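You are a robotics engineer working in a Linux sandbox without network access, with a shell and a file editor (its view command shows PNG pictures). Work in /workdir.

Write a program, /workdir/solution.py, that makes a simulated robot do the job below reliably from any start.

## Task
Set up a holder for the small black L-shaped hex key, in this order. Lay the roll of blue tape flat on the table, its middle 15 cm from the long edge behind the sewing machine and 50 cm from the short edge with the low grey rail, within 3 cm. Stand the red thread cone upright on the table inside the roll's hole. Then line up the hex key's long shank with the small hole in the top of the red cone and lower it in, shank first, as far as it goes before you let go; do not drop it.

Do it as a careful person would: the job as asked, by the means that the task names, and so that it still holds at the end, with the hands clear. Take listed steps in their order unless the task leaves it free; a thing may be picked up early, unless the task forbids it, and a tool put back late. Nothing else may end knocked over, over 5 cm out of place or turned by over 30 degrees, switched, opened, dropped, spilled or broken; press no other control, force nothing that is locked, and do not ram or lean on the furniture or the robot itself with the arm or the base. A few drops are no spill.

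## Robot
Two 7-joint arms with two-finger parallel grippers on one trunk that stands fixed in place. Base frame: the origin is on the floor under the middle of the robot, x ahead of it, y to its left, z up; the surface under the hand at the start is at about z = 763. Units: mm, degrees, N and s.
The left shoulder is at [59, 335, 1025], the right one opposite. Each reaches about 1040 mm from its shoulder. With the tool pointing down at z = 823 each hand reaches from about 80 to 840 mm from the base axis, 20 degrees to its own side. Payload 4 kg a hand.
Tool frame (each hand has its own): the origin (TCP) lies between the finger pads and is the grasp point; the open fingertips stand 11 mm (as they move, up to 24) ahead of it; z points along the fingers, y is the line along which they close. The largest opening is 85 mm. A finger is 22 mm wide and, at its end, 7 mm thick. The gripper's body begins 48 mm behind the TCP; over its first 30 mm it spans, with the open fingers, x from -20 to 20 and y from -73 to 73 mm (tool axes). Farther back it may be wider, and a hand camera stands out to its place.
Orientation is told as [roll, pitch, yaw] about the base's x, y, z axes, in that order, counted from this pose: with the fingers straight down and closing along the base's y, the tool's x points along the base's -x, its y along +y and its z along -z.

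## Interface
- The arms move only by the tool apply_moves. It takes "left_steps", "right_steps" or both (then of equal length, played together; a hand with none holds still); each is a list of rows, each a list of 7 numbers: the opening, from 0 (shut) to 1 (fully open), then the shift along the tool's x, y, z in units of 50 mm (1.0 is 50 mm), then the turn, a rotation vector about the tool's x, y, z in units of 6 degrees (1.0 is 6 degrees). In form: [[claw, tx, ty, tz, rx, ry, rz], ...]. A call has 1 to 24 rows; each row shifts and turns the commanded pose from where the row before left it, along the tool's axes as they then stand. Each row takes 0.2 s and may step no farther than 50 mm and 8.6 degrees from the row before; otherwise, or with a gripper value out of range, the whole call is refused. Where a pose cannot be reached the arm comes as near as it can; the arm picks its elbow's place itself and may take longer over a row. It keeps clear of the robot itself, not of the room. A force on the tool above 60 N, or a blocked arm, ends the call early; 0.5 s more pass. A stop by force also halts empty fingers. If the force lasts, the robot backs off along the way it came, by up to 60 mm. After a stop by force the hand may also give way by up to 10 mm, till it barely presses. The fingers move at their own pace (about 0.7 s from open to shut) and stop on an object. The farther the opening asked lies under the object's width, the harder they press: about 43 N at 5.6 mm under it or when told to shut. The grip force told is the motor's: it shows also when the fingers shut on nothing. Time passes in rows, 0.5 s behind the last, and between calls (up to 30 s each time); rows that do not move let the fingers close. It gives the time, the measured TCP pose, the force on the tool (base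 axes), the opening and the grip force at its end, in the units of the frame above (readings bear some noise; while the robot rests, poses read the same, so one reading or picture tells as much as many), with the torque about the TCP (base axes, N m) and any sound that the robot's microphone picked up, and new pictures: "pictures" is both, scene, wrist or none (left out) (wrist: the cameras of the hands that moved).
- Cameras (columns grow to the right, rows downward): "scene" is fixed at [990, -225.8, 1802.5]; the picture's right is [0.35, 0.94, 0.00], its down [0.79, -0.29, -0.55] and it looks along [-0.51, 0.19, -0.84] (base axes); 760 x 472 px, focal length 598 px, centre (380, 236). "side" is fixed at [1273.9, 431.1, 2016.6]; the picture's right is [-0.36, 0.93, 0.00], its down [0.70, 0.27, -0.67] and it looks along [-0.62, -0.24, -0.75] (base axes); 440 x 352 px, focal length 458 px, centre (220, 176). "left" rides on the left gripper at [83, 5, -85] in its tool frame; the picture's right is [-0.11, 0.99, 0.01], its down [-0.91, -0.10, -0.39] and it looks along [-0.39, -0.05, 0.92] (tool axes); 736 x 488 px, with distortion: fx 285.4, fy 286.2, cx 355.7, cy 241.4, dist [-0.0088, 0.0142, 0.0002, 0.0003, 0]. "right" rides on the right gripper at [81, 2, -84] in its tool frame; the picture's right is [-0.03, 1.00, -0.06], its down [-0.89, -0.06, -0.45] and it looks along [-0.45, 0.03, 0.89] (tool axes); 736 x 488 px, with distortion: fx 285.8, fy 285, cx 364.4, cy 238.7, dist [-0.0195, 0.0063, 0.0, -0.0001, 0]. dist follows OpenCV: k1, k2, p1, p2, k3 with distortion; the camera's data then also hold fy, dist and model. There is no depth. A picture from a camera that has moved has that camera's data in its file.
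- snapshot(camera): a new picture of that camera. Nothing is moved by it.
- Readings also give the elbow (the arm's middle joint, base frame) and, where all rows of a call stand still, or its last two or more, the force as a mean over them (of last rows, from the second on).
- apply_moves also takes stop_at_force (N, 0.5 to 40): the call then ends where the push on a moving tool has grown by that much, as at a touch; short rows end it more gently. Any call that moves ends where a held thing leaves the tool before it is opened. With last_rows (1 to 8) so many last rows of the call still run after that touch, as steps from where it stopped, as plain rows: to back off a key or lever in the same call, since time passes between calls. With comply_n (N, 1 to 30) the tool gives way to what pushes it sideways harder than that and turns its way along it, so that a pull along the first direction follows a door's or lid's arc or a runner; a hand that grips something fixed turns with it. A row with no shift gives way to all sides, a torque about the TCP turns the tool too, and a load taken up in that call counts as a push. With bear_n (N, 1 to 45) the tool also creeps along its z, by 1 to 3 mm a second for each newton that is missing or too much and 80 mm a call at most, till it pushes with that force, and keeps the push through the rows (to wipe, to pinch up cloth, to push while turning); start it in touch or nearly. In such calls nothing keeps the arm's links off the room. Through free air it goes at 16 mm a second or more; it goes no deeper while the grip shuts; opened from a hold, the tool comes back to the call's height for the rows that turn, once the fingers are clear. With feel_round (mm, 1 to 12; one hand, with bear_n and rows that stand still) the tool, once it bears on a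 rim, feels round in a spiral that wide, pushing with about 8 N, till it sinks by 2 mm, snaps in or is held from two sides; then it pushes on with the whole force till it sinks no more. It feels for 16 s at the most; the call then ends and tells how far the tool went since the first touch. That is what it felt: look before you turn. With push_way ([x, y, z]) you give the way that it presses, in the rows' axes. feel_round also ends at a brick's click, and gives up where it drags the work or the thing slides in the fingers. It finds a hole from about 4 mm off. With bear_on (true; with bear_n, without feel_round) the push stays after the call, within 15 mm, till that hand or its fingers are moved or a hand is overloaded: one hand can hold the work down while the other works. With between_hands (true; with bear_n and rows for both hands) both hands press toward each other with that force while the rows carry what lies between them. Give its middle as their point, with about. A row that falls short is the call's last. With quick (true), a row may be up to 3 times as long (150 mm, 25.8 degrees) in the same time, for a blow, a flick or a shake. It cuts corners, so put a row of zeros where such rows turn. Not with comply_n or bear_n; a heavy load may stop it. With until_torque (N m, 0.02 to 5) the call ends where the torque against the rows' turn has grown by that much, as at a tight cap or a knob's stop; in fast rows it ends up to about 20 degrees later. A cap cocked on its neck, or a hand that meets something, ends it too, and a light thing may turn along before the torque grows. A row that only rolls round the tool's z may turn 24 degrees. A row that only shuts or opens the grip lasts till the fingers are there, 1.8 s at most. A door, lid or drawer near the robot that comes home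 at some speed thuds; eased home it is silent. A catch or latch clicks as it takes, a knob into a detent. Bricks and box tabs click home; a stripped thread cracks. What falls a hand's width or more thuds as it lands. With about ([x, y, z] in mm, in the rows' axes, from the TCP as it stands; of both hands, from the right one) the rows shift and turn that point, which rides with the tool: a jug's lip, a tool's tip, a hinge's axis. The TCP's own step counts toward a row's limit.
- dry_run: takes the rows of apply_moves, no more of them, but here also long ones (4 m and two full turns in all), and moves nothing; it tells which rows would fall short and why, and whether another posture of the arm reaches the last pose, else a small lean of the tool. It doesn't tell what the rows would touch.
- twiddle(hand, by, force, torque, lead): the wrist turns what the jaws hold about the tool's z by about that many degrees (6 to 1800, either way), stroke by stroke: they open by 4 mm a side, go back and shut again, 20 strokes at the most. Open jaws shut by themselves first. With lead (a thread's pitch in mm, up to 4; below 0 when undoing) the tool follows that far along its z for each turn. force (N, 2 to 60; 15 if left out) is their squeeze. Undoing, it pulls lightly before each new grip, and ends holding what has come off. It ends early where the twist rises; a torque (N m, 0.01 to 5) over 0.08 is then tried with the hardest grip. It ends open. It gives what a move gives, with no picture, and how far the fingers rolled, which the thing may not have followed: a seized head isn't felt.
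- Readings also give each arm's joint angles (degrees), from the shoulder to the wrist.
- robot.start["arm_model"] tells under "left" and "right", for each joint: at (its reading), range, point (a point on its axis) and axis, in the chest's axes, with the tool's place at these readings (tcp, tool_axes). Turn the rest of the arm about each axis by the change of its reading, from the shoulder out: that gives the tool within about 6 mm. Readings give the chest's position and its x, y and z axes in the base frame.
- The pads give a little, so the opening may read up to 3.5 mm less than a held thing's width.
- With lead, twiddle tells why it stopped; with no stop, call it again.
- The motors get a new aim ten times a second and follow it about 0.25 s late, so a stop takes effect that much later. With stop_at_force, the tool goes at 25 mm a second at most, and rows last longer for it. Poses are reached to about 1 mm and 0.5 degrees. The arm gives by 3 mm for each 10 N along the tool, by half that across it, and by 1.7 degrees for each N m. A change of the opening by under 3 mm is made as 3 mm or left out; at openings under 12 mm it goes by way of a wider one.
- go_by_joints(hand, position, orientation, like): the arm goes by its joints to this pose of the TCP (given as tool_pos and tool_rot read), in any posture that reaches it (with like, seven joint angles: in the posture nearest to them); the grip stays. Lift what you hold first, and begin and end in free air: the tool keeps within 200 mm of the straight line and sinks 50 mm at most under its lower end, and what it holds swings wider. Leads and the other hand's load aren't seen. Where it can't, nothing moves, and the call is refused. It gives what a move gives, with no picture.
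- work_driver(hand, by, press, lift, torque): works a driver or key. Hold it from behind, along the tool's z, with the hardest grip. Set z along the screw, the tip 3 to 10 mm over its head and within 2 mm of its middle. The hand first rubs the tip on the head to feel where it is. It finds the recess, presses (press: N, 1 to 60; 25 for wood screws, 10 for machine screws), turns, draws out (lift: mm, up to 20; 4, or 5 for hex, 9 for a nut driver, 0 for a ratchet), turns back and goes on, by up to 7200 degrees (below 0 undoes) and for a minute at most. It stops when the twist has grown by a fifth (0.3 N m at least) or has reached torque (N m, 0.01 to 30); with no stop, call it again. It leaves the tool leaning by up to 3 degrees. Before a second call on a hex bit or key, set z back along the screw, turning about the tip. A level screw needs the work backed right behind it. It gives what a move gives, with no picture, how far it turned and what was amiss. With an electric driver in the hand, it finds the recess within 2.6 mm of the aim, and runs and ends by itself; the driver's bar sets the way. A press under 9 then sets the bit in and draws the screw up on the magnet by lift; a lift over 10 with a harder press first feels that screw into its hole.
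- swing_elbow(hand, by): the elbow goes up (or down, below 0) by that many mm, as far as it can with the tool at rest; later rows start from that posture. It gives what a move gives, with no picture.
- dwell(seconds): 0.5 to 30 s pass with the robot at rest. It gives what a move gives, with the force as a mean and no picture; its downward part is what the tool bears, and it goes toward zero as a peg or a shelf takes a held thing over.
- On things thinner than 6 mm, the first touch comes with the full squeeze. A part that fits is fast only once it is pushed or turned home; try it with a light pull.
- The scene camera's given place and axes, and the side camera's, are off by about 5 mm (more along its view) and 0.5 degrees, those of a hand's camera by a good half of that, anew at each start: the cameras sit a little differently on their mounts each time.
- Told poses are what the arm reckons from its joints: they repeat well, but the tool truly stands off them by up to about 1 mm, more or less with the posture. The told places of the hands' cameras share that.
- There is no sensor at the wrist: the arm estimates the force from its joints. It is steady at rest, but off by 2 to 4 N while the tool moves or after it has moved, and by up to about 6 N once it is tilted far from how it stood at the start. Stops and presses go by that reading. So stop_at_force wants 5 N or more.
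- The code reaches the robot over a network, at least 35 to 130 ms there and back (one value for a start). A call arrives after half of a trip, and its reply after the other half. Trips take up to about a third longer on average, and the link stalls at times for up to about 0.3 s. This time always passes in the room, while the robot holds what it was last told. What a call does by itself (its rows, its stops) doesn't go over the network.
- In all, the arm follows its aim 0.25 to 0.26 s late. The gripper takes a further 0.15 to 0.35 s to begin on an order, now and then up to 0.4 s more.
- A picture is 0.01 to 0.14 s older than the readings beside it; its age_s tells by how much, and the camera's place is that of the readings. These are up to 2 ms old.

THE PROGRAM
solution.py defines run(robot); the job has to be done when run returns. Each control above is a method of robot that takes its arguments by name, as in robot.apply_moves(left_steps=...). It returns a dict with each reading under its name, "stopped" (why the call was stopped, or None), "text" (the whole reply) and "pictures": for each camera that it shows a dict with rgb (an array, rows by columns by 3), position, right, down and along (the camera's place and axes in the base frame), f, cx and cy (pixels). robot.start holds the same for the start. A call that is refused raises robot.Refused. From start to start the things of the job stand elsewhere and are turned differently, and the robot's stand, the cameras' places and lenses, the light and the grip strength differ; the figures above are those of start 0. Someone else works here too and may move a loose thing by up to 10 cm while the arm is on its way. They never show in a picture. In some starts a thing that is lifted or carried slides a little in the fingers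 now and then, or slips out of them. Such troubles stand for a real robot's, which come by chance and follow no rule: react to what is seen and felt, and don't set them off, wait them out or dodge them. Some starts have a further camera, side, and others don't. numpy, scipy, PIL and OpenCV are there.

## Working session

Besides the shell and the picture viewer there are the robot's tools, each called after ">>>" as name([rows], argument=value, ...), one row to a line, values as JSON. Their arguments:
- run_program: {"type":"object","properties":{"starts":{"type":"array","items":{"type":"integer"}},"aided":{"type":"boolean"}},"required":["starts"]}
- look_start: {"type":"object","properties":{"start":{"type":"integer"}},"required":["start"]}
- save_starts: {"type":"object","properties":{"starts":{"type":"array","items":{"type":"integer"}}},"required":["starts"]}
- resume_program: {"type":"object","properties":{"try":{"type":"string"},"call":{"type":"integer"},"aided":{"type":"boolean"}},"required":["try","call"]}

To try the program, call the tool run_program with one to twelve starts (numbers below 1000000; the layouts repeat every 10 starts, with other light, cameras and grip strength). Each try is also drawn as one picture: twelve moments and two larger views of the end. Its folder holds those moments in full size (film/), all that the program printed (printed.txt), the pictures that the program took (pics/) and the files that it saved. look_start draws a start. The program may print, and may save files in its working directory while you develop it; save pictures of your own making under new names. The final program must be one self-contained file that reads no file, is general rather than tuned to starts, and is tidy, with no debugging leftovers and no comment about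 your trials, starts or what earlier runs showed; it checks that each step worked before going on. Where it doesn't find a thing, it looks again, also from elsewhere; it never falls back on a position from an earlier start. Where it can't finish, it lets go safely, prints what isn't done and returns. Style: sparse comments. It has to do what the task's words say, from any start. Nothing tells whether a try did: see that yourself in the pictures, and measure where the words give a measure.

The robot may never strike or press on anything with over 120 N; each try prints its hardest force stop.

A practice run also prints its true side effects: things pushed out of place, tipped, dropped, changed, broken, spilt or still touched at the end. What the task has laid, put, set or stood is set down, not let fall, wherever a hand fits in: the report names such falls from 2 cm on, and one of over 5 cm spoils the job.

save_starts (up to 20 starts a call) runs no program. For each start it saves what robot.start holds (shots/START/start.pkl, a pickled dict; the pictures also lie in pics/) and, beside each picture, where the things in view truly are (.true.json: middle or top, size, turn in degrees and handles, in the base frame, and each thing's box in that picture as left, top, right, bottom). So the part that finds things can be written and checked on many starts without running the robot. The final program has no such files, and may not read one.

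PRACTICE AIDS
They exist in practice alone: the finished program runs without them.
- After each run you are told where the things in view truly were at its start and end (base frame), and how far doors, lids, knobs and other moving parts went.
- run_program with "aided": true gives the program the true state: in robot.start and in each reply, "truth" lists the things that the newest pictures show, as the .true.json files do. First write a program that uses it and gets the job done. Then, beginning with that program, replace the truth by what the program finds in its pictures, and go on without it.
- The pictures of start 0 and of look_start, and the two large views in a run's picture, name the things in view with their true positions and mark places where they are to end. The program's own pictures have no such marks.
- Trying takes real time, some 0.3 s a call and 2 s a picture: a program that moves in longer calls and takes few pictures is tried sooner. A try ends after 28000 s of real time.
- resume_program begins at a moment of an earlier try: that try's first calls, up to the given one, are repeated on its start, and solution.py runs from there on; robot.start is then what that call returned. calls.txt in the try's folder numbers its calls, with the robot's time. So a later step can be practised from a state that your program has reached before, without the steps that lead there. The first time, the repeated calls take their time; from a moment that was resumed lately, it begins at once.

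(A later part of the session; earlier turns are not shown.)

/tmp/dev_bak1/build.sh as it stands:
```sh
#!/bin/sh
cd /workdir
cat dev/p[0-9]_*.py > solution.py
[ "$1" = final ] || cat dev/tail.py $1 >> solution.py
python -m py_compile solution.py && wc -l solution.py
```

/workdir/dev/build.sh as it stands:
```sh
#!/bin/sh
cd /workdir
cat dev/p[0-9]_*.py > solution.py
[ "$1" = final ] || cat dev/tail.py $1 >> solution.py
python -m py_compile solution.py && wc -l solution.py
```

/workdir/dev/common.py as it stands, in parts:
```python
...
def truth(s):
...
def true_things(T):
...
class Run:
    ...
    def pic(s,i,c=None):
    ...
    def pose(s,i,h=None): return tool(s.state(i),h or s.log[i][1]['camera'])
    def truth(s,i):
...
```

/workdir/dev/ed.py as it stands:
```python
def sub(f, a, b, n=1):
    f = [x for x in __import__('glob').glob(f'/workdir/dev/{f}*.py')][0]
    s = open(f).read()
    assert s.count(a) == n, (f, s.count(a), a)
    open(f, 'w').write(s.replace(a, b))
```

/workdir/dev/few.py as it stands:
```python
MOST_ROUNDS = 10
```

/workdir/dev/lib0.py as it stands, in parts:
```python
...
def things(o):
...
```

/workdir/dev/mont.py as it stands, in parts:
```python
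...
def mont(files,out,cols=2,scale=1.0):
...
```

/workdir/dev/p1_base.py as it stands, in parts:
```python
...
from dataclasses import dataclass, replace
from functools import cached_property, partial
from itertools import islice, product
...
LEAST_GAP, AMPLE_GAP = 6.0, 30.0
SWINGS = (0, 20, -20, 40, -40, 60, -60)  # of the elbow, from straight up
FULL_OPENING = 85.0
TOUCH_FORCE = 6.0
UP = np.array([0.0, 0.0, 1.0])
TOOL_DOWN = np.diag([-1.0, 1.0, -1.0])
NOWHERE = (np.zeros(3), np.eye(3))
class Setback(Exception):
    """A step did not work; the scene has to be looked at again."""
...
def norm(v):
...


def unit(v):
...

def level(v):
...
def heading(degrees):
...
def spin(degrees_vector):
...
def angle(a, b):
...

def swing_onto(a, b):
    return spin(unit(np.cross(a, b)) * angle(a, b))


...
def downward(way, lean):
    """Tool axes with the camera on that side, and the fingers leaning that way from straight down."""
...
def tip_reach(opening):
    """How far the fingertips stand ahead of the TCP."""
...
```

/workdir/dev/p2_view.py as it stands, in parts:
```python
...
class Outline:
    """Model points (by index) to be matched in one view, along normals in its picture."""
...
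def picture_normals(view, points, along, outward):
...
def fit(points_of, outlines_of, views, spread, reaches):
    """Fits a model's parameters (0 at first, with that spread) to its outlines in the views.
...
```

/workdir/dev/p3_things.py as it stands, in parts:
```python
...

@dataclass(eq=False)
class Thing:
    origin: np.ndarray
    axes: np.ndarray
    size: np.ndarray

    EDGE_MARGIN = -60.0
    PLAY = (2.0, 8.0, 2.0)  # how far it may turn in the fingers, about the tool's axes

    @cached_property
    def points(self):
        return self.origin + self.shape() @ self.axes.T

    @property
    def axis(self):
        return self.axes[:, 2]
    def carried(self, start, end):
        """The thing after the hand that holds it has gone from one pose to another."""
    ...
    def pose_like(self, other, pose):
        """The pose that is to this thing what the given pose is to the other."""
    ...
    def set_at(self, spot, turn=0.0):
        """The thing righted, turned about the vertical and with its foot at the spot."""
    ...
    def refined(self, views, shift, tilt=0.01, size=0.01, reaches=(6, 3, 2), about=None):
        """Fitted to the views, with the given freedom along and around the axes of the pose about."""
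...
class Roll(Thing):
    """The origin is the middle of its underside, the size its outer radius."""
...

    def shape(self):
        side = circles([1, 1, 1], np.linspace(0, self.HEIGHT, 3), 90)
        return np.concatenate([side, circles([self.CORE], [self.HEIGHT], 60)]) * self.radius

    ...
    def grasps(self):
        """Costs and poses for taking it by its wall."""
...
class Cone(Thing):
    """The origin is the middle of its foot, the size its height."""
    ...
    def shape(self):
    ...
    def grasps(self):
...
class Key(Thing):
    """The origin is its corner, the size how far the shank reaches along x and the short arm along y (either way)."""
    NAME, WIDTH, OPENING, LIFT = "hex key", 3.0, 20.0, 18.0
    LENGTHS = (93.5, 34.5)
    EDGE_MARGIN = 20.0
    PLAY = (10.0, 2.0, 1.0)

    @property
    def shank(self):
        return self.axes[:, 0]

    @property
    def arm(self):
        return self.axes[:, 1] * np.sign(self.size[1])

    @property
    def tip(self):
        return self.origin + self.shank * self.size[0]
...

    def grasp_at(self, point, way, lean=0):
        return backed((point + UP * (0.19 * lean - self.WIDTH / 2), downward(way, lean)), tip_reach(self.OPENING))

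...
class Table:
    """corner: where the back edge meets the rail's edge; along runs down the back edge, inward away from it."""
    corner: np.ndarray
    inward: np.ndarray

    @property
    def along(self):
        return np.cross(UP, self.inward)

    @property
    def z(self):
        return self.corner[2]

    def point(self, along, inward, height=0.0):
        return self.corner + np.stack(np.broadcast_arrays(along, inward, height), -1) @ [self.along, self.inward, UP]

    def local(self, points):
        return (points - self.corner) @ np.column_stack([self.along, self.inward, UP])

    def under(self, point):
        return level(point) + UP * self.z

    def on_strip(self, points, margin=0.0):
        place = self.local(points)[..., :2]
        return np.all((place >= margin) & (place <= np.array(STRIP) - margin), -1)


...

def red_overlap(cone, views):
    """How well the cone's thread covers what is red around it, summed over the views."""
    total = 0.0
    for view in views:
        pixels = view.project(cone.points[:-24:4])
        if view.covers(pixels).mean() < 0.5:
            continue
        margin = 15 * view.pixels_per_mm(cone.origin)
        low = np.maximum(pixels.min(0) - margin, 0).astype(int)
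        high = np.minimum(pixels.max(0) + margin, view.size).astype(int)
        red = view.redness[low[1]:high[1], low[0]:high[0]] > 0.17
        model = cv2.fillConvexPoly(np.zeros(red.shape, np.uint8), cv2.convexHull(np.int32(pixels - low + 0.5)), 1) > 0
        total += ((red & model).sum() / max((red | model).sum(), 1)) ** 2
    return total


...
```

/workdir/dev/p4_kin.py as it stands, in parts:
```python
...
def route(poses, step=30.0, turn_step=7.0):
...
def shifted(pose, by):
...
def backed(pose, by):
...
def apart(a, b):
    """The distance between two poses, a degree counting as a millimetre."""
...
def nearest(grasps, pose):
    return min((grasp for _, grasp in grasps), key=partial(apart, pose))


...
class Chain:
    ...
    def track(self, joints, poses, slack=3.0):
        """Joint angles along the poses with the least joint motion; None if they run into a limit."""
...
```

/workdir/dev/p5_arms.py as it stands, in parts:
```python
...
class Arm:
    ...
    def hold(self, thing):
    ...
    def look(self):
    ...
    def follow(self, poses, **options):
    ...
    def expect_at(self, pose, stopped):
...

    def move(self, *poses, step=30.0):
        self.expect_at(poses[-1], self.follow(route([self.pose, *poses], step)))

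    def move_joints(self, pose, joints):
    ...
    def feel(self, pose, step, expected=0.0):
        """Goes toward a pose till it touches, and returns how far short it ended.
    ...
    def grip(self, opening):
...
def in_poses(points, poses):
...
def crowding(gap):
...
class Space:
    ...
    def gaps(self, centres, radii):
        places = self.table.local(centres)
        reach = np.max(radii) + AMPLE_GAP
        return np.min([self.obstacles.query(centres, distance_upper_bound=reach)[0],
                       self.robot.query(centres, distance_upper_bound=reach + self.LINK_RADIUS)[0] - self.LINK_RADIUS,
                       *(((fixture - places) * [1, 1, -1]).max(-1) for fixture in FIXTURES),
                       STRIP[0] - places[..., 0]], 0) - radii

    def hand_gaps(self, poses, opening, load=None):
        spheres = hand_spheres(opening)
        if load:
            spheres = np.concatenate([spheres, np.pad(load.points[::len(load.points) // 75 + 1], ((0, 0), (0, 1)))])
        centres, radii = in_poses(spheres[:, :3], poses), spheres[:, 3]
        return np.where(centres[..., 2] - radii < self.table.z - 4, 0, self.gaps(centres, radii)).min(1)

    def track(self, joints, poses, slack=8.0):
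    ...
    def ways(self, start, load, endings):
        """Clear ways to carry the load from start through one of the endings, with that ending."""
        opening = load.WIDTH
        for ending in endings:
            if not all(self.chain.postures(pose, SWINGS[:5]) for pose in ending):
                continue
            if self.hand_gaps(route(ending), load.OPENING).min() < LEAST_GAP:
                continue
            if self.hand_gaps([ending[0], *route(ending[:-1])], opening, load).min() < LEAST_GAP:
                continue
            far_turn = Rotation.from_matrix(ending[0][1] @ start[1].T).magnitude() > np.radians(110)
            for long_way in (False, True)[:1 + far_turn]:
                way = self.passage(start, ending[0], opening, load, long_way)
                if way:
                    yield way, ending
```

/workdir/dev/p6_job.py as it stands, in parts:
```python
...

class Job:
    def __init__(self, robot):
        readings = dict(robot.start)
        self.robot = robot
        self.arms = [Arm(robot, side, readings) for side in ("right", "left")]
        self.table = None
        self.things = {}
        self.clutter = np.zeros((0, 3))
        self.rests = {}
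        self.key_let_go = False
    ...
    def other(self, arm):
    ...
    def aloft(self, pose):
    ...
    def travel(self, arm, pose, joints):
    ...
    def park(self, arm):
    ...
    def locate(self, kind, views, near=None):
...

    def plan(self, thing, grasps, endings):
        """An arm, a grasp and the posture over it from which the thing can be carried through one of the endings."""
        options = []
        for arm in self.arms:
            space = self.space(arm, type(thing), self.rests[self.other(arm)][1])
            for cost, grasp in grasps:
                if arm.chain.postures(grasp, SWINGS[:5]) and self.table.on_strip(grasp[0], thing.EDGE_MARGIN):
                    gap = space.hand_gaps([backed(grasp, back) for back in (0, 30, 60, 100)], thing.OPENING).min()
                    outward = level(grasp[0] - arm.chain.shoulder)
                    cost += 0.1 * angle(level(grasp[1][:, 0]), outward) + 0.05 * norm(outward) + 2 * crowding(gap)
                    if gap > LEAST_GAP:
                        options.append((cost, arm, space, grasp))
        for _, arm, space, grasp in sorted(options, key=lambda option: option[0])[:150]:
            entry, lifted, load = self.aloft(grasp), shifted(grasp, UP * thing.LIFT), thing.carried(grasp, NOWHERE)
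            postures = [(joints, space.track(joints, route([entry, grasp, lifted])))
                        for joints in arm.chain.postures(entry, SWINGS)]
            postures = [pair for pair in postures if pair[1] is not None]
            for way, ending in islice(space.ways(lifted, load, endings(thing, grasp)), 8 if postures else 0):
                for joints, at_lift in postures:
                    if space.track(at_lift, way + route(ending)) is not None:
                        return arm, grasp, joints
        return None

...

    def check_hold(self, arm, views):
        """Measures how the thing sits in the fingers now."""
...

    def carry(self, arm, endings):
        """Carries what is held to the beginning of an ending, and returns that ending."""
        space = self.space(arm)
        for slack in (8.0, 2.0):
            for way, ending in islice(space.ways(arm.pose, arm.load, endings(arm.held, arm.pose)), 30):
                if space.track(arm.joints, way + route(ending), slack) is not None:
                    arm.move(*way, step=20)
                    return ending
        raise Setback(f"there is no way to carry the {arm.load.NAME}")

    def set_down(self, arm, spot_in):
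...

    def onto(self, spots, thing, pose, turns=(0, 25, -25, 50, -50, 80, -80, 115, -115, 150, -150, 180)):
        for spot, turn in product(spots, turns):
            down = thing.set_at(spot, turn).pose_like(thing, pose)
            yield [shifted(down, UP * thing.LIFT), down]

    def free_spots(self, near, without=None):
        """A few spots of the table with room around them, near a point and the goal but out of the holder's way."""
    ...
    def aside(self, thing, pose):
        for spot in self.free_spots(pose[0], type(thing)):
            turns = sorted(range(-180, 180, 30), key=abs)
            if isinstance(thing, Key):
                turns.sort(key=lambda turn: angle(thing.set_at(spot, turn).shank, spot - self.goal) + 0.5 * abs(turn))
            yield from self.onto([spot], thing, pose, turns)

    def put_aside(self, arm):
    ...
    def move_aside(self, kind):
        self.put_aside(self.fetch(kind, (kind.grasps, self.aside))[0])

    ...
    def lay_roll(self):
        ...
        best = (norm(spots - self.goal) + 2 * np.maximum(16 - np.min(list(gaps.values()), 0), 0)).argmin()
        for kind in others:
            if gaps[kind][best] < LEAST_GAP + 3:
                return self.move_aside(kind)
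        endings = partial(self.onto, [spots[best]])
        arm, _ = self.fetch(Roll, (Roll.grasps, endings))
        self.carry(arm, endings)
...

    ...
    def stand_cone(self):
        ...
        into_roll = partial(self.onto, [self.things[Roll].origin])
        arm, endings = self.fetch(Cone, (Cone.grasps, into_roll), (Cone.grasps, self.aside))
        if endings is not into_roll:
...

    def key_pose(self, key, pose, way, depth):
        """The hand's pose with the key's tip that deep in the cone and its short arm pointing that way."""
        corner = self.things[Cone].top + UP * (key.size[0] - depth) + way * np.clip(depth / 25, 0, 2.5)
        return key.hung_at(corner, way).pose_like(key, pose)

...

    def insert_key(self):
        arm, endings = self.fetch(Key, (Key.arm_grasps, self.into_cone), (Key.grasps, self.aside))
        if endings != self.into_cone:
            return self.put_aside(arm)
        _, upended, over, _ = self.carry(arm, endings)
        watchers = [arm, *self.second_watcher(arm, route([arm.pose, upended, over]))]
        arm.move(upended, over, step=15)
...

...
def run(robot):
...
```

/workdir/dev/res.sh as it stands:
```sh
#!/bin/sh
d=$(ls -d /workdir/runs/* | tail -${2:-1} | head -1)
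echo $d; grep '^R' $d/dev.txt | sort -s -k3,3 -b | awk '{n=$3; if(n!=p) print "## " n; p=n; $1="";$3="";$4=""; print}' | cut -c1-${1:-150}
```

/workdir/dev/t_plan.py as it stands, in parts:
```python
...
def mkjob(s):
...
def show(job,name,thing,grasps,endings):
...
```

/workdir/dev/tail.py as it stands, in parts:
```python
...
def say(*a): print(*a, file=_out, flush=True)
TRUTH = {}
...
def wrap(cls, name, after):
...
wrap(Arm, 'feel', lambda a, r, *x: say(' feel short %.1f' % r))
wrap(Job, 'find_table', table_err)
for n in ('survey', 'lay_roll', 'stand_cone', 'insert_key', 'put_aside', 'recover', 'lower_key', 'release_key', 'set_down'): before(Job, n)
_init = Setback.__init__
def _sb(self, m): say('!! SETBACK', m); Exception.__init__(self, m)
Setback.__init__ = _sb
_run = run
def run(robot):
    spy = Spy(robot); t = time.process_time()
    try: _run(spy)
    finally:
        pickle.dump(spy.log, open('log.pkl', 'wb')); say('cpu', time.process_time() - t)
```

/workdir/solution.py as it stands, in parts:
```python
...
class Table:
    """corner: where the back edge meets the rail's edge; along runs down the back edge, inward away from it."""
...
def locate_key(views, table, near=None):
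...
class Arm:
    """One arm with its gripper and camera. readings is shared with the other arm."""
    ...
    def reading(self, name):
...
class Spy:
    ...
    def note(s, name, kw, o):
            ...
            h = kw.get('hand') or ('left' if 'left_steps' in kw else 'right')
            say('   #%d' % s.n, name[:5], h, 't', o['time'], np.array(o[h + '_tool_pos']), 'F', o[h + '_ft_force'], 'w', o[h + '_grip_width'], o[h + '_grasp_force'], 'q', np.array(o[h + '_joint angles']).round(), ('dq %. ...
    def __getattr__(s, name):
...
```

```bash
cd /workdir && mkdir -p dev/v1 && cp dev/p[0-9]_*.py dev/v1/ && cat > /tmp/e.py <<'E'
exec(open('dev/ed.py').read())
sub('p1','''def swing_onto(''','''def turn_between(a, b):
    return np.degrees(np.arctan2(np.cross(a, b)[2], a @ b))


def swing_onto(''')
sub('p1','TOUCH_FORCE = 6.0\n','TOUCH_FORCE, WIPE_FORCE = 6.0, 8.0\n')
sub('p3','''    EDGE_MARGIN = -60.0
''','')
sub('p3','''    EDGE_MARGIN = 20.0
    PLAY = (10.0, 2.0, 1.0)
''','''    PLAY = (10.0, 2.0, 1.0)
    LOOSE = 7.5  # the opening that guides the shank without pinching it
    FOOTING = 16.5  # how much of the short arm stays on the table when the rest juts over the edge
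    BITE = 10.0  # how far the fingertips then reach past it
''')
s=open('dev/p3_things.py').read()
a=s.index('    def grasp_at('); b=s.index('    def shape(self):\n        shank, arm')
s=s[:a]+'''    def straddles(self):
        """Costs and poses with the fingertips on the table, on either side of the shank."""
        return [(abs(along - 34), backed((self.origin + along * self.shank - UP * self.WIDTH / 2,
                                          downward(side * self.shank, 0)), tip_reach(self.OPENING)))
                for along, side in product((34, 22, 50, 70), (1, -1))]

    def arm_grasps(self, clear):
        """By the end of the short arm, with the fingers that far clear of the corner."""
        tips = self.origin + (clear + 11) * self.arm - UP * self.BITE
        return [(cost, backed((tips, downward(side * self.arm, 0)), tip_reach(self.OPENING)))
                for cost, side in ((0, -1), (40, 1))]

    @property
    def supports(self):
        """Three points that keep it level as long as they are on the table."""
        return self.origin + np.array([-5 * (self.shank + self.arm), 75 * self.shank, 13 * self.arm])

'''+s[b:]
open('dev/p3_things.py','w').write(s)
sub('p3','''def red_overlap(''','''def locate_edge(view, table, near):
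    """How far inward of the table's line the back edge shows beside a point; None if it does not show."""
    points = table.point(table.local(near)[0] + np.linspace(-70, 70, 40), 0)
    outline = Outline(np.arange(len(points)), picture_normals(view, points, table.along, -table.inward),
                      np.log(view.rgb.min(2) + 0.1), 0.15)
    x, shares = fit(lambda x: points + np.outer(x[0] + x[1] * np.linspace(-1, 1, len(points)), table.inward),
                    lambda x, _: [outline], [view], [5, 1], (10, 5, 3))
    return x[0] if shares[0] > 0.3 and table.local(view.place)[1] > 0 else None


def red_overlap(''')
sub('p5','''        return np.where(centres[..., 2] - radii < self.table.z - 4, 0, self.gaps(centres, radii)).min(1)
''','''        places = self.table.local(centres)
        in_table = (places[..., 2] - radii < -4) & (places[..., 1] + radii > self.table.edge)
        return np.where(in_table, 0, self.gaps(centres, radii)).min(1)
''')
sub('p5','''            if self.hand_gaps([ending[0], *route(ending[:-1])], opening, load).min() < LEAST_GAP:
                continue
''','''            gaps = self.hand_gaps([start, ending[0], *route(ending[:-1])], opening, load)
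            if gaps.min() < min(LEAST_GAP, gaps[0] - 1):
                continue
''')
sub('p5','''    def move(self, *poses, step=30.0):
        self.expect_at(poses[-1], self.follow(route([self.pose, *poses], step)))
''','''    def move(self, *poses, step=30.0, **options):
        self.expect_at(poses[-1], self.follow(route([self.pose, *poses], step), **options))
''')
sub('p3','''    inward: np.ndarray

''','''    inward: np.ndarray
    edge: float = 0.0  # how far inward of that line the back edge was last seen from close by

''')
s=open('dev/p6_job.py').read()
a=s.index('    def plan('); b=s.index('    def check_hold(')
s=s[:a]+'''    def plan(self, thing, errand):
        """An arm, a grasp and the posture over it from which the errand can be run."""
        options = []
        for arm in self.arms:
            space = self.space(arm, type(thing), self.rests[self.other(arm)][1])
            for cost, grasp in errand.grasps(thing):
                if arm.chain.postures(grasp, SWINGS[:5]):
                    gap = space.hand_gaps([backed(grasp, back) for back in (0, 30, 60, 100)], thing.OPENING).min()
                    outward = level(grasp[0] - arm.chain.shoulder)
                    cost += 0.1 * angle(level(grasp[1][:, 0]), outward) + 0.05 * norm(outward) + 2 * crowding(gap)
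                    if gap > LEAST_GAP:
                        options.append((cost, arm, space, grasp))
        for _, arm, space, grasp in sorted(options, key=lambda option: option[0])[:150]:
            entry, lifted, load = self.aloft(grasp), shifted(grasp, UP * errand.lift), thing.carried(grasp, NOWHERE)
            postures = [(joints, space.track(joints, route([entry, grasp, lifted])))
                        for joints in arm.chain.postures(entry, SWINGS)]
            postures = [pair for pair in postures if pair[1] is not None]
            for way, ending in islice(space.ways(lifted, load, errand.endings(thing, grasp)), 8 if postures else 0):
                for joints, at_lift in postures:
                    if space.track(at_lift, way + route(ending)) is not None:
                        return arm, grasp, joints
        return None

    def close_in(self, arm, kind, errand, grasp):
        """Brings the open fingers round the thing; False if it turns out to lie elsewhere."""
        arm.opening = kind.OPENING
        for back in (120, 50):
            arm.move(backed(grasp, back))
            planned, grasp = grasp, nearest(errand.grasps(self.look_again(arm, kind)), grasp)
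            if apart(grasp, planned) > 15:
                return False
        seen = self.things[kind]
        arm.move(backed(grasp, 48))
        if errand.lift:
            short = arm.feel(grasp, 5)
        else:
            arm.move(backed(grasp, 15))
            short = arm.feel(backed(grasp, -8), 1.5, 13) - 8
            seen = replace(seen, origin=seen.origin + UP * short)
        if abs(short) > 5:
            raise Setback(f"the fingers did not get round the {kind.NAME}")
        thing, shares = seen.refined([arm.look()], (3, 3, 0.01), (0.01, 0.01, 2), 1.0, reaches=(6, 4, 2))
        self.things[kind] = thing
        return shares[0] > 0.35 and apart(thing.pose_like(seen, arm.pose), arm.pose) < 6

    def look_again(self, arm, kind):
        view = arm.look()
        thing = self.locate(kind, [view], arm.pose[0])
        if not thing:
            raise Setback(f"the {kind.NAME} is no longer where it was")
        if kind is Key:
            self.edge_in(view, thing.origin)
        return thing

    def edge_in(self, view, near):
        edge = locate_edge(view, self.table, near)
        if edge is not None:
            self.table.edge = edge

    def reach_for(self, kind, *errands):
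        """Brings a hand's open fingers round a thing, for the first of the errands that is feasible."""
        for _ in range(6):
            for errand in errands:
                plan = self.plan(self.things[kind], errand)
                if plan:
                    break
            else:
                raise Setback(f"there is no way to take the {kind.NAME} where it is")
            arm, grasp, joints = plan
            self.park(self.other(arm))
            self.travel(arm, self.aloft(grasp), joints)
            if self.close_in(arm, kind, errand, grasp):
                return arm, errand
        raise Setback(f"the {kind.NAME} does not stay in place")

    def pick_up(self, arm, kind):
        arm.grip(0.0)
        arm.hold(self.things.pop(kind))
        arm.move(shifted(arm.pose, UP * kind.LIFT), step=8)
        self.check_hold(arm, [arm.look()])

    def fetch(self, kind, *endings):
        """Picks a thing up for the first of the endings that is feasible, and returns the arm and these."""
        arm, errand = self.reach_for(kind, *(Errand(kind.grasps, each, kind.LIFT) for each in endings))
        self.pick_up(arm, kind)
        return arm, errand.endings

'''+s[b:]
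open('dev/p6_job.py','w').write(s)
sub('p6','''class Job:
''','''@dataclass
class Errand:
    grasps: object  # thing -> costs and poses of the hand
    endings: object  # thing, grasp -> lists of poses for the last part of its way
    lift: float


class Job:
''')
sub('p6','self.fetch(kind, (kind.grasps, self.aside))[0]','self.fetch(kind, self.aside)[0]')
sub('p6','self.fetch(Roll, (Roll.grasps, endings))','self.fetch(Roll, endings)')
sub('p6','self.fetch(Cone, (Cone.grasps, into_roll), (Cone.grasps, self.aside))','self.fetch(Cone, into_roll, self.aside)')
sub('p6','''        for spot in self.free_spots(pose[0], type(thing)):
            turns = sorted(range(-180, 180, 30), key=abs)
            if isinstance(thing, Key):
                turns.sort(key=lambda turn: angle(thing.set_at(spot, turn).shank, spot - self.goal) + 0.5 * abs(turn))
            yield from self.onto([spot], thing, pose, turns)
''','''        return self.onto(self.free_spots(pose[0], type(thing)), thing, pose)
''')
sub('p6','''    def onto(self, spots, thing, pose, turns=(0, 25, -25, 50, -50, 80, -80, 115, -115, 150, -150, 180)):
        for spot, turn in product(spots, turns):
''','''    def onto(self, spots, thing, pose):
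        for spot, turn in product(spots, (0, 25, -25, 50, -50, 80, -80, 115, -115, 150, -150, 180)):
''')
sub('p6','''        for kind in others:
            if gaps[kind][best] < LEAST_GAP + 3:
                return self.move_aside(kind)
''','''        if Key in gaps and gaps[Key][best] < AMPLE_GAP:
            return self.shove_key(*self.reach_for(Key, Errand(Key.straddles, partial(self.to_edge, bool), 0)))
        if Cone in gaps and gaps[Cone][best] < LEAST_GAP + 3:
            return self.move_aside(Cone)
''')
sub('p6','''    def key_pose(''','''    def edge_grasps(self, key):
        """Grasps of the key's short arm, if enough of it juts over the back edge."""
        outward, askew = -key.arm @ self.table.inward, abs(key.shank @ self.table.inward)
        footing = self.table.local(key.origin)[1] - self.table.edge
        clear = (footing + 3.5 + 17 * askew) / max(outward, 0.01)
        return key.arm_grasps(max(clear, 20)) if outward > 0.9 and clear < 25 else []

    def to_edge(self, suits, key, pose):
        """Endings that shove the key broadside, with turns on the spot, till its short arm juts over the back edge.

        suits tells at which places along the edge the key's corner may end.
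        """
        table, (origin, frame) = self.table, pose
        ahead = unit(level(frame[:, 1])) * np.sign(frame[:, 1] @ key.arm)
        last_turn = turn_between(ahead, -table.inward)
        to_corner = spin(UP * last_turn) @ (key.origin - origin)
        supports = (key.supports - origin) @ frame
        least = np.minimum(table.local(key.supports)[:, 1] - 1, table.edge)
        starts = [origin + first * ahead for first in (0, 45, -45, 90, -90)]
        places = table.point(*np.mgrid[100:900:30, 60:140:35], origin[2] - table.z).reshape(-1, 3)
        legs = [*zip(starts, starts), *product(starts, places)]
        for start, place in sorted(legs, key=lambda leg: norm(leg[0] - origin) + np.sqrt(300 * norm(leg[1] - leg[0]))):
            if not suits(round(table.local(place + to_corner)[0] / 20) * 20):
                continue
            stop = table.edge + key.FOOTING - (key.LOOSE - key.WIDTH) / 2
            end = place - table.inward * (table.local(place)[1] - stop)
            nearly = end + unit(place - end) * min(norm(place - end), 25)
            first_turn = (turn_between(ahead, place - start) + 90) % 180 - 90
            turns = product(first_turn + np.array([0, 180, -180]), last_turn + np.array([0, 360, -360]))
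            for first, last in sorted(turns, key=lambda pair: abs(pair[0]) + abs(pair[1] - pair[0]))[:4]:
                ending = [(point, spin(UP * turn) @ frame) for point, turn in (
                    (origin, 0), (start, 0), (start, first / 2), (start, first), (place, first),
                    (place, (first + last) / 2), (place, last), (nearly, last), (end, last))]
                if np.all(table.local(in_poses(supports, route(ending)))[..., 1] > least):
                    yield ending

    def shove_key(self, arm, errand):
        arm.grip(Key.LOOSE)
        _, (*poses, end) = self.choose_way(arm, self.things.pop(Key), errand.endings)
        arm.move(*poses, step=12, bear_n=WIPE_FORCE)
        planned = self.table.edge
        self.edge_in(arm.look(), end[0] + 40 * end[1][:, 0])
        arm.move(shifted(end, self.table.inward * (self.table.edge - planned)), step=4, bear_n=WIPE_FORCE)
        arm.move(backed(arm.pose, 20), backed(arm.pose, 110), step=20)
        self.look_again(arm, Key)

    def key_pose(''')
sub('p6','''    def carry(self, arm, endings):
        """Carries what is held to the beginning of an ending, and returns that ending."""
        space = self.space(arm)
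        for slack in (8.0, 2.0):
            for way, ending in islice(space.ways(arm.pose, arm.load, endings(arm.held, arm.pose)), 30):
                if space.track(arm.joints, way + route(ending), slack) is not None:
                    arm.move(*way, step=20)
                    return ending
        raise Setback(f"there is no way to carry the {arm.load.NAME}")
''','''    def choose_way(self, arm, thing, endings):
        space, load = self.space(arm), thing.carried(arm.pose, NOWHERE)
        for slack in (8.0, 2.0):
            for way, ending in islice(space.ways(arm.pose, load, endings(thing, arm.pose)), 30):
                if space.track(arm.joints, way + route(ending), slack) is not None:
                    return way, ending
        raise Setback(f"there is no way to move the {thing.NAME}")

    def carry(self, arm, endings):
        """Carries what is held to the beginning of an ending, and returns that ending."""
        way, ending = self.choose_way(arm, arm.held, endings)
        arm.move(*way, step=20)
        return ending
''')
sub('p6','''    def insert_key(self):
        arm, endings = self.fetch(Key, (Key.arm_grasps, self.into_cone), (Key.grasps, self.aside))
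        if endings != self.into_cone:
            return self.put_aside(arm)
        _, upended, over, _ = self.carry(arm, endings)
''','''    def fetch_key(self):
        """The key is too thin to be pinched off the table, so it is shoved to the edge and taken there."""
        take = Errand(self.edge_grasps, self.into_cone, Key.LIFT)

        @cache
        def can_take(along):
            key = self.things[Key]
            corner = self.table.point(along, self.table.edge + Key.FOOTING, Key.WIDTH / 2)
            turn = spin(UP * turn_between(key.arm, -self.table.inward))
            return bool(self.plan(replace(key, origin=corner, axes=turn @ key.axes), take))

        def suits(along):
            return all(can_take(along + error) for error in (0, 20, -20))

        for _ in range(5):
            arm, errand = self.reach_for(Key, take, Errand(Key.straddles, partial(self.to_edge, suits), 0))
            if errand is take:
                self.pick_up(arm, Key)
                return arm
            self.shove_key(arm, errand)
        raise Setback("the key does not come to lie at the table's edge")

    def insert_key(self):
        arm = self.fetch_key()
        _, upended, over, _ = self.carry(arm, self.into_cone)
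''')
sub('p6','''            key = self.things[Key]
            corner =''','''            corner =''')
sub('p6','''        take = Errand(self.edge_grasps, self.into_cone, Key.LIFT)
''','''        key, take = self.things[Key], Errand(self.edge_grasps, self.into_cone, Key.LIFT)
''')
sub('p1','import cached_property, partial','import cache, cached_property, partial')
sub('p4','key=partial(apart, pose))','key=partial(apart, pose), default=NOWHERE)')
sub('tail',"'release_key', 'set_down')","'release_key', 'set_down', 'shove_key', 'pick_up')")
sub('tail',"wrap(Job, 'find_table', table_err)","""wrap(Job, 'find_table', table_err)
def edge_err(job, r, view, near):
    txt = ' edge %.1f' % job.table.edge
    if "table's back leaf" in TRUTH:
        leaf = TRUTH["table's back leaf"]; V = np.cross(heading(leaf['yaw']), UP)
        txt += ' ERR %.1f' % ((job.table.point(job.table.local(near)[0], job.table.edge) - leaf['top']) @ V + 139)
    if Key in job.things:
        k = job.things[Key]; txt += ' key U %.0f footing %.1f askew %.1f' % (job.table.local(k.origin)[0], job.table.local(k.origin)[1] - job.table.edge, turn_between(k.arm, -job.table.inward))
    say(txt)
wrap(Job, 'edge_in', edge_err)""")
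E
python /tmp/e.py; dev/build.sh dev/few.py; cat dev/t_plan.py; python - <<'E'
import pickle
d=pickle.load(open('/workdir/shots/0/start.pkl','rb')); print(d['arm_model']['right']['range'])
E
nproc; grep -h -A12 "back leaf" shots/2/pics/000_scene.true.json | tr -d '\n ' | cut -c1-1500
```

```text
1678 solution.py
exec(open('dev/common.py').read())
class R: pass
def mkjob(s):
    r=R(); r.start=start(s); job=Job(r)
    job.table,job.things=true_things(truth(s))
    def travel(arm,pose,joints): arm.readings[arm.side+'_joint angles']=joints
    job.travel=travel
    for a in job.arms: job.park(a)
    job.clutter=locate_clutter([a.first_view for a in job.arms],job.table,job.things.values())
    return job
def show(job,name,thing,grasps,endings):
    t=time.time(); p=job.plan(thing,grasps,endings); t=time.time()-t
    if not p: print('   ',name,'NONE %.1fs'%t); return None
    arm,g,q=p; sp=job.space(arm,type(thing),job.rests[job.other(arm)][1]); lifted=shifted(g,UP*thing.LIFT); q1=sp.track(q,route([job.aloft(g),g,lifted])); load=thing.carried(g,NOWHERE)
    for way,end in sp.ways(lifted,load,endings(thing,g)):
        q2=sp.track(q1,way+route(end))
        if q2 is not None: break
    B=np.column_stack([job.table.along,job.table.inward,UP]); P=np.array([w[0] for w in way])
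    print('   ',name,arm.side,'%.1fs'%t,'x',(g[1][:,0]@B).round(1),'-> x',(end[-1][1][:,0]@B).round(1),'z',(end[-1][1][:,2]@B).round(1),'len %.0f/%.0f maxh %.0f gap %.0f'%(norm(np.diff(P,axis=0)).sum(),norm(P[0]-P[-1]),P[:,2].max()-g[0][2],sp.hand_gaps(way,load.WIDTH,load).min()),q1.round(),q2.round(),flush=True)
    return p
if __name__=='__main__':
  for s in (map(int,sys.argv[1:]) if sys.argv[1:] else range(10)):
    job=mkjob(s); th=job.things
    print(s,'rests',[(job.table.local(p[0]).round(),q.round()) for p,q in job.rests.values()],len(job.clutter))
    show(job,'roll',th[Roll],th[Roll].grasps(),partial(job.onto,[job.goal]))
    th[Roll]=th[Roll].set_at(job.goal)
    show(job,'cone',th[Cone],th[Cone].grasps(),partial(job.onto,[job.goal]))
    th[Cone]=th[Cone].set_at(job.goal)
    show(job,'key ',th[Key],th[Key].arm_grasps(),job.into_cone) or show(job,'keyaside',th[Key],th[Key].grasps(),job.aside)
[[-175.0, 175.0], [-126.0, 126.0], [-175.0, 175.0], [2.0, 145.0], [-175.0, 175.0], [-117.0, 117.0], [-175.0, 175.0]]
2
{"time_s":0.0,"things":[{"name":"maskingtape","centre":[476.0,206.0,768.0],"size":[106.0,106.0,24.0],"yaw":108.0,"tilt":0,"foot_top_z":[757.0,780.0],"box":[464,249,519,299]},{"name":"table'sbackleaf","top":[362.0,120.0,757.0],"size":[1180.0,270.0],"yaw":89.0},{"name":"redthreadcone","centre":[331.0,270.0,816.0],"size":[68.0,68.0,118.0],"yaw":120.0,"tilt":0,"foot_top_z":[757.0,875.0],"box":[465,175,498,228]},{"name":"hexkey","centre":[332.0,-113.0,758.0],"size":[95.0,36.0,3.0],"yaw":-104.0,"tilt":0,"foot_top_z":[757.0,760.0],"handles":[[318.0,-100.0,758.0]],"box":[292,268,339,289]},{"name":"bluethreadcone","centre":[386.0,380.0,816.0],"size":[68.0,68.0,118.0],"yaw":117.0,"tilt":0,"foot_top_z":[757.0,875.0],"box":[522,176,558,229]},{"name":"brownpatch","centre":[643.0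,-156.0,859.0],"corners":[[584.0,-89.0,859.0],[596.0,-230.0,859.0],[708.0,-217.0,859.0],[691.0,-82.0,859.0]],"top_z":859.0,"own_corners":[[708.0,-217.0,859.0],[691.0,-82.0,859.0],[580.0,-96.0,859.0],[596.0,-230.0,859.0]],"lies_open":1.0,"box":[299,348,415,450]},{"name":"brownpatch","centre":[645.0,-157.0,856.0],"corners":[[586.0,-91.0,856.0],[591.0,-226.0,856.0],[708.0,-216.0,856.0],[699.0,-87.0,856.0]],"top_z":856.0,"own_corners":[[708.0,-216.0,856.0],[699.0,-87.0,856.0],[586.0,-91.0,856.0],[591.0,-226.0,856.0]],"lies_open":1.0},{"name":"brownpatch","centre":[646.0,-157.0,858.0],"corners":[[591.0,-88.0,858.0],[589.0,-224.0,858.0],[702.0,-226.0,858.0],[703.0,-90.0,858.0]],"top_z":858.0,"own_corners":[[702.0,-226.0,
```

```bash
cd /workdir && cat > dev/t_key.py <<'E'
src=open('dev/t_plan.py').read(); exec(src[:src.index('def show')])
def prep(s):
    job=mkjob(s); th=job.things
    th[Roll]=th[Roll].set_at(job.goal); th[Cone]=th[Cone].set_at(job.goal); return job
if __name__=='__main__':
  for s in (map(int,sys.argv[1:]) if sys.argv[1:] else range(10)):
    job=prep(s); tb=job.table
    for flip in (1,-1):
        key=replace(job.things[Key],size=job.things[Key].size*[1,flip])
        take=Errand(job.edge_grasps,job.into_cone,Key.LIFT); t=time.time(); row=''
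        for along in range(100,900,40):
            corner=tb.point(along,Key.FOOTING,1.5); turn=spin(UP*turn_between(key.arm,-tb.inward))
            p=job.plan(replace(key,origin=corner,axes=turn@key.axes),take)
            row+=(p[0].side[0].upper() if p[1][1][:,0]@tb.inward>0 else p[0].side[0]) if p else '.'
        print(s,flip,'key',tb.local(key.origin)[:2].round(),'turn %.0f'%turn_between(key.arm,-tb.inward),row,'%.0fs'%(time.time()-t),flush=True)
E
(python dev/t_key.py 0 1 2 3 4 > /tmp/a.txt 2>&1 &) ; python dev/t_key.py 5 6 7 8 9; sleep 5; cat /tmp/a.txt
```

```text
5 1 key [188.  17.] turn -86 .....RRRRRRRRRRR.... 7s
5 -1 key [188.  17.] turn 94 .....RRRRRLLLLRR.... 4s
6 1 key [315. 210.] turn -147 .........RRRRRRR.... 14s
6 -1 key [315. 210.] turn 33 .......l.RRRRRRR.... 11s
7 1 key [285.  86.] turn -112 ......RRRRRRRRRR.... 8s
7 -1 key [285.  86.] turn 68 ......RRRRRRRRRR.... 10s
8 1 key [280. 120.] turn 149 .......RRRRRRRRR.... 8s
8 -1 key [280. 120.] turn -31 .......RRRRRRRRR.... 7s
9 1 key [208.  49.] turn -63 .......RRRRRLLLR.... 4s
9 -1 key [208.  49.] turn 117 .......RRRRRRLRR.... 5s
0 1 key [417. 249.] turn -152 .......RRRRRRRRR.... 8s
0 -1 key [417. 249.] turn 28 ......lRRRRRRRRR.... 7s
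1 1 key [274.  -3.] turn -79 .RRRRRLLLLLLLLLLL... 2s
1 -1 key [274.  -3.] turn 101 LRRRRRLLLLLLLL...... 7s
2 1 key [335.  87.] turn -167 .......RRRRRRRRR.... 10s
2 -1 key [335.  87.] turn 13 .......RRRRRRRRR.... 8s
3 1 key [247. 119.] turn 121 RRRRRRRRRRLLLLLLLLLL 4s
3 -1 key [247. 119.] turn -59 RRRRRRRRRRLLLLLLLLLL 4s
4 1 key [357. 249.] turn -40 .....L...lRRRrRR.... 15s
4 -1 key [357. 249.] turn 140 ..........RRRRRR.... 12s
```

```bash
cd /workdir && cat > dev/x_drag.py <<'E'
def _run(robot):
    rd = dict(robot.start)
    arm = Arm.__new__(Arm); arm.robot, arm.side, arm.readings, arm.opening, arm.load = robot, 'right', rd, 20.0, None
    arm.mount, arm.mount_share = np.zeros(3), 0.6
    z = arm.pose[0][2] - 23.7
    table = Table(np.array([100., -700, z]), np.array([1., 0, 0]))
    arm.move(shifted(arm.pose, 100 * UP)); arm.grip(85.0); arm.look(); arm.grip(20.0)
    S = {}
    def see():
        arm.opening = 30.0
        arm.move((level(arm.pose[0]) + UP * (z + 95), arm.pose[1]))
        S['key'] = locate_key([arm.look()], table, arm.pose[0]); return S['key']
    def down(p, way, opening):
        arm.opening = opening
        grasp = backed((p - 1.5 * UP, downward(way * np.sign(way @ arm.pose[1][:, 0]), 0)), tip_reach(opening))
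        arm.move(shifted(grasp, 40 * UP)); arm.move(shifted(grasp, 12 * UP)); arm.move(shifted(grasp, 11 * UP)); arm.feel(shifted(grasp, -8 * UP), 1.5, 14)
        S['h'] = arm.pose[0][2] - grasp[0][2]
    def top(s): k = S['key']; down(k.origin + s * k.shank, k.shank, 0.0)
    def diag(o=8): k = S['key']; down(k.origin + 6 * k.shank + 6 * k.arm, unit(k.shank + k.arm), o)
    def cage(s): k = S['key']; down(k.origin + s * k.shank, k.shank, 20.0); arm.grip(7.5)
    see(); home = HOME(S['key'].origin)
    rng = np.random.default_rng(1)
    for rep in range(REPS):
      for name in NAMES:
        key = S['key']; eval(name); p0 = arm.pose
        by = level(home - key.origin) + 25 * heading(rng.uniform(0, 360)); turn = 40 * (-1) ** (rep * len(NAMES) + NAMES.index(name))
        if 'cage' in name:
            t = (turn_between(p0[1][:, 1], by) + 90) % 180 - 90; f = spin(UP * t) @ p0[1]
            poses = [(p0[0], f), (p0[0] + by, f), (p0[0] + by, spin(UP * turn) @ p0[1])]
        else: poses = [(p0[0] + by, spin(UP * turn) @ p0[1])]
        st = arm.follow([p0] * 3 + route([p0, *poses], 10), bear_n=BEAR)
        F = arm.reading('ft_force'); want = key.carried(p0, arm.pose); dz = arm.pose[0][2] - p0[0][2]
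        got = see()
        if not got: say('R LOST'); return
        say('R', '-', name, '| h%.1f dz%.1f' % (S['h'], dz), 'by', by[:2], 'F', F, 'err', ((got.origin - want.origin) @ np.array([want.shank, want.arm]).T), 'turn %d err %.0f' % (turn, turn_between(want.shank, got.shank)), (st or '')[:80])
E
dev/build.sh dev/x_drag.py; cat >> solution.py <<'E'
REPS, BEAR = 3, 9
HOME = lambda o: o + [-60, -40, 0]
NAMES = ['diag()', 'top(8)', 'cage(34)']
E
```

```text
1712 solution.py
```

>>> resume_program(try="007_start4", call=68)

```text
start 4: the program ran to its end; ended at 218 s after 72 calls; force stops 0; side effects: none; picture: runs/018_start4/film.png
truly, at the start (base frame, mm): masking tape middle [293.0, -53.0, 770.0], turned -156.0 degrees; table's back leaf top [357.0, 28.0, 758.0], turned 87.0 degrees; red thread cone middle [294.0, 283.0, 817.0], turned -136.0 degrees; hex key middle [468.0, -277.0, 760.0], turned 127.0 degrees; brown patch middle [629.0, -258.0, 863.0], its own corners [[690.0, -321.0, 863.0], [679.0, -186.0, 863.0], [567.0, -195.0, 863.0], [578.0, -331.0, 863.0]], 100% lying open; brown patch middle [630.0, -259.0, 860.0], its own corners [[691.0, -321.0, 860.0], [686.0, -191.0, 860.0], [574.0, -191.0, 860.0], [573.0, -327.0, 860.0]], 100% lying open; brown patch middle [631.0, -259.0, 861.0], its own corners [[684.0, -330.0, 861.0], [696.0, -201.0, 861.0], [578.0, -189.0, 861.0], [572.0, -324.0, 861.0]], 100% lying open; tied bundle of patches middle [627.0, -259.0, 844.0], turned 89.0 degrees; blue thread cone middle [407.0, 281.0, 817.0], turned 90.0 degrees; tied bundle of patches middle [630.0, -257.0, 812.0], turned 90.0 degrees; foot pressure knob middle [815.0, -36.0, 1030.0], turned to 0.0 degrees (shut -180.0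, open 180.0); foot lifter lever middle [758.0, -23.0, 873.0], turned to 80.0 degrees (shut 0.0, open 80.0); tied bundle of patches middle [628.0, -256.0, 777.0], turned 90.0 degrees; brown thread cone middle [588.0, 448.0, 844.0], turned 87.0 degrees
truly, at the end (base frame, mm): masking tape middle [360.0, -81.0, 770.0], turned -157.0 degrees; table's back leaf top [357.0, 28.0, 758.0], turned 87.0 degrees; red thread cone middle [360.0, -81.0, 817.0], turned -136.0 degrees; hex key middle [403.0, -321.0, 760.0], turned 171.0 degrees; tied bundle of patches middle [627.0, -259.0, 844.0], turned 89.0 degrees; brown patch middle [629.0, -258.0, 863.0], its own corners [[690.0, -321.0, 863.0], [679.0, -186.0, 863.0], [567.0, -195.0, 863.0], [578.0, -331.0, 863.0]], 100% lying open; tied bundle of patches middle [630.0, -257.0, 812.0], turned 90.0 degrees; brown patch middle [631.0, -259.0, 861.0], its own corners [[684.0, -330.0, 861.0], [696.0, -201.0, 861.0], [578.0, -189.0, 861.0], [572.0, -324.0, 861.0]], 100% lying open; tied bundle of patches middle [628.0, -256.0, 777.0], turned 90.0 degrees; brown patch middle [601.0, -449.0, 775.0], its own corners [[620.0, -535.0, 775.0], [682.0, -414.0, 775.0], [582.0, -363.0, 775.0], [520.0, -484.0, 775.0]], 100% lying open; brown patch middle [603.0, -451.0, 773.0], its own corners [[626.0, -536.0, 773.0], [682.0, -412.0, 773.0], [572.0, -369.0, 773.0], [523.0, -489.0, 773.0]], 100% lying open; tied bundle of patches middle [605.0, -450.0, 766.0], turned 60.0 degrees; blue thread cone middle [407.0, 281.0, 817.0], turned 90.0 degrees; tied bundle of patches middle [771.0, -506.0, 847.0], turned 80.0 degrees; brown thread cone middle [588.0, 448.0, 844.0], turned 87.0 degrees; tied bundle of patches middle [772.0, -503.0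, 814.0], turned 76.0 degrees
truly, parts that move: foot pressure knob turns from -180 (shut) to 180 (open) degrees: 0 at the start, 0 to 0 on the way, 0 at the end; foot lifter lever turns from 0 (shut) to 80 (open) degrees: 80 at the start, 80 to 80 on the way, 80 at the end
```

```bash
cd /workdir && dev/res.sh 200
```

```text
/workdir/runs/018_start4
## cage(34)
 -   h-0.2 dz0.0 by [-10.2 21.5] F [-1. -2.4 6.3] err [2.9 5. ] turn 40 err 10
 -   h-0.4 dz0.0 by [-9.6 -5.1] F [ 0.9 -0.6 9.4] err [ 0.5 -4.7] turn -40 err -7
 -   h-0.0 dz-0.4 by [ -4.4 -25.5] F [-1.1 0.7 9.4] err [-0. -0.7] turn 40 err -0
## diag()
 -   h2.4 dz-0.1 by [-84.9 -41.9] F [ 0.4 -0.6 8.8] err [-2.2 -1.7] turn 40 err -0
 -   h2.5 dz-0.4 by [17.7 -1.2] F [ 0. -0.8 8.7] err [ 0.2 -1.8] turn -40 err -0
 -   h2.3 dz0.0 by [ 19.2 -60. ] F [ 1.3 -0.7 9.6] err [-0.4 -1.2] turn 40 err -0
## top(8)
 -   h1.9 dz-0.1 by [55.1 -7. ] F [-0.8 1.6 9.7] err [-1. 1.] turn -40 err 1
 -   h1.8 dz0.0 by [-39.5 27. ] F [ 0.3 -0.4 8.6] err [-2.1 0.8] turn 40 err 0
 -   h1.9 dz-0.2 by [-29. 35.6] F [ 1.8 -0.4 8.8] err [-1. 1.8] turn -40 err 1
```

```bash
cd /workdir && dev/build.sh dev/x_drag.py; cat >> solution.py <<'E'
REPS, BEAR = 4, 9
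HOME = lambda o: o + [90, -60, 0]
NAMES = ['top(34)', 'diag(0)', 'top(25)']
E
cat > /tmp/t.py <<'E'
exec(open('dev/common.py').read())
R=Run('017_start11'); tb,_=true_things(truth(1))
ims=[]
for i,c in R.snaps:
    if 66<i<76:
        v=R.view(i); k=locate_key([v],tb,R.pose(i)[0]); print(i,k and (tb.local(k.origin),tb.local(k.tip),tb.local(k.origin+34*k.arm), locate_edge(v,tb,k.origin)))
        ims.append(R.pic(i)['rgb'][...,::-1])
mont(ims[:2],'dev/m1.png',2,1.0)
E
python /tmp/t.py
```

```text
1712 solution.py
69 (array([273.27,  -3.5 ,   1.5 ]), array([256.04,  89.08,   1.5 ]), array([306.69,   2.72,   1.5 ]), np.float64(-2.9735389033177233))
71 (array([272.65,  -1.66,   1.5 ]), array([255.89,  88.67,   1.5 ]), array([239.22,  -7.87,   1.5 ]), np.float64(-2.869359595928603))
75 None
```

>>> resume_program(try="006_start1", call=199)

```text
start 1: the program ran to its end; ended at 473 s after 90 calls; force stops 0; side effects: none; picture: runs/019_start1/film.png
truly, at the start (base frame, mm): masking tape middle [706.0, -33.0, 765.0], turned -5.0 degrees; table's back leaf top [739.0, 37.0, 752.0], turned 45.0 degrees; red thread cone middle [803.0, 217.0, 811.0], turned 128.0 degrees; hex key middle [413.0, -147.0, 753.0], turned 124.0 degrees
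truly, at the end (base frame, mm): masking tape middle [665.0, -51.0, 765.0], turned -3.0 degrees; table's back leaf top [739.0, 37.0, 752.0], turned 45.0 degrees; red thread cone middle [664.0, -50.0, 811.0], turned 128.0 degrees; hex key middle [497.0, -290.0, 753.0], turned 142.0 degrees; brown patch middle [597.0, -480.0, 768.0], its own corners [[553.0, -556.0, 768.0], [680.0, -509.0, 768.0], [641.0, -403.0, 768.0], [513.0, -451.0, 768.0]], 100% lying open; brown patch middle [597.0, -482.0, 767.0], its own corners [[557.0, -560.0, 767.0], [681.0, -507.0, 767.0], [629.0, -401.0, 767.0], [512.0, -457.0, 767.0]], 100% lying open; tied bundle of patches middle [599.0, -483.0, 759.0], turned 17.0 degrees; tied bundle of patches middle [744.0, -357.0, 837.0], turned 46.0 degrees; brown patch middle [746.0, -358.0, 856.0], its own corners [[749.0, -446.0, 856.0], [832.0, -338.0, 856.0], [743.0, -269.0, 856.0], [660.0, -377.0, 856.0]], 100% lying open; brown patch middle [746.0, -359.0, 854.0], its own corners [[750.0, -445.0, 853.0], [834.0, -347.0, 854.0], [751.0, -271.0, 854.0], [659.0, -370.0, 854.0]], 100% lying open; tied bundle of patches middle [748.0, -357.0, 805.0], turned 48.0 degrees; brown patch middle [747.0, -360.0, 855.0], its own corners [[739.0, -448.0, 855.0], [834.0, -360.0, 855.0], [756.0, -272.0, 855.0], [660.0, -368.0, 855.0]], 100% lying open; tied bundle of patches middle [747.0, -355.0, 770.0], turned 47.0 degrees; blue thread cone middle [957.0, 207.0, 811.0], turned 86.0 degrees; tied bundle of patches middle [683.0, -637.0, 841.0], turned 37.0 degrees; tied bundle of patches middle [685.0, -635.0, 807.0], turned 34.0 degrees
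```

```bash
cd /workdir && dev/res.sh 200
```

```text
/workdir/runs/019_start1
## diag(0)
 -   h2.1 dz0.0 by [66.6 17. ] F [-5.2 -0.3 10.7] err [-1.9 -1.4] turn -40 err 2
 -   h2.1 dz-0.2 by [-40.4 17.2] F [0.7 0.1 8.9] err [-0.2 -2.5] turn 40 err -0
 -   h2.2 dz-0.3 by [-27.8 56.2] F [ 0.4 -2.9 6.1] err [-0.5 -3.1] turn -40 err 0
 -   h2.2 dz-0.3 by [-32.1 -49. ] F [ 1.6 2.4 10.2] err [-0.4 -2.8] turn 40 err -1
## top(25)
 -   h2.1 dz-0.4 by [-13.7 24.2] F [ 0.2 -2.4 8.4] err [0.6 0.9] turn 40 err -5
 -   h2.0 dz0.1 by [ -9.3 -11.7] F [0.3 3. 7.2] err [0.8 7.4] turn -40 err 13
 -   h2.1 dz-0.2 by [-10.8 -26.2] F [ 0.3 2. 10.2] err [ 1.1 -0.7] turn 40 err -13
 -   h2.1 dz-0.3 by [-21.7 15.9] F [ 1.2 -0.6 9.2] err [0.6 7.1] turn -40 err 8
## top(34)
 -   h2.0 dz-0.7 by [ 65.1 -61.9] F [-2.6 3. 7.1] err [-2.1 5.2] turn 40 err -0
 -   h2.1 dz-0.1 by [ 16. -12.1] F [-3.4 1. 9.4] err [0.1 8.9] turn -40 err 15
 -   h2.2 dz-0.1 by [ 29.9 -44.7] F [-3.3 2.2 9. ] err [ 0.1 -1.5] turn 40 err -5
 -   h2.2 dz-0.2 by [50.9 26.5] F [-4.2 -0.9 8.1] err [-2. 2.5] turn -40 err 3
```

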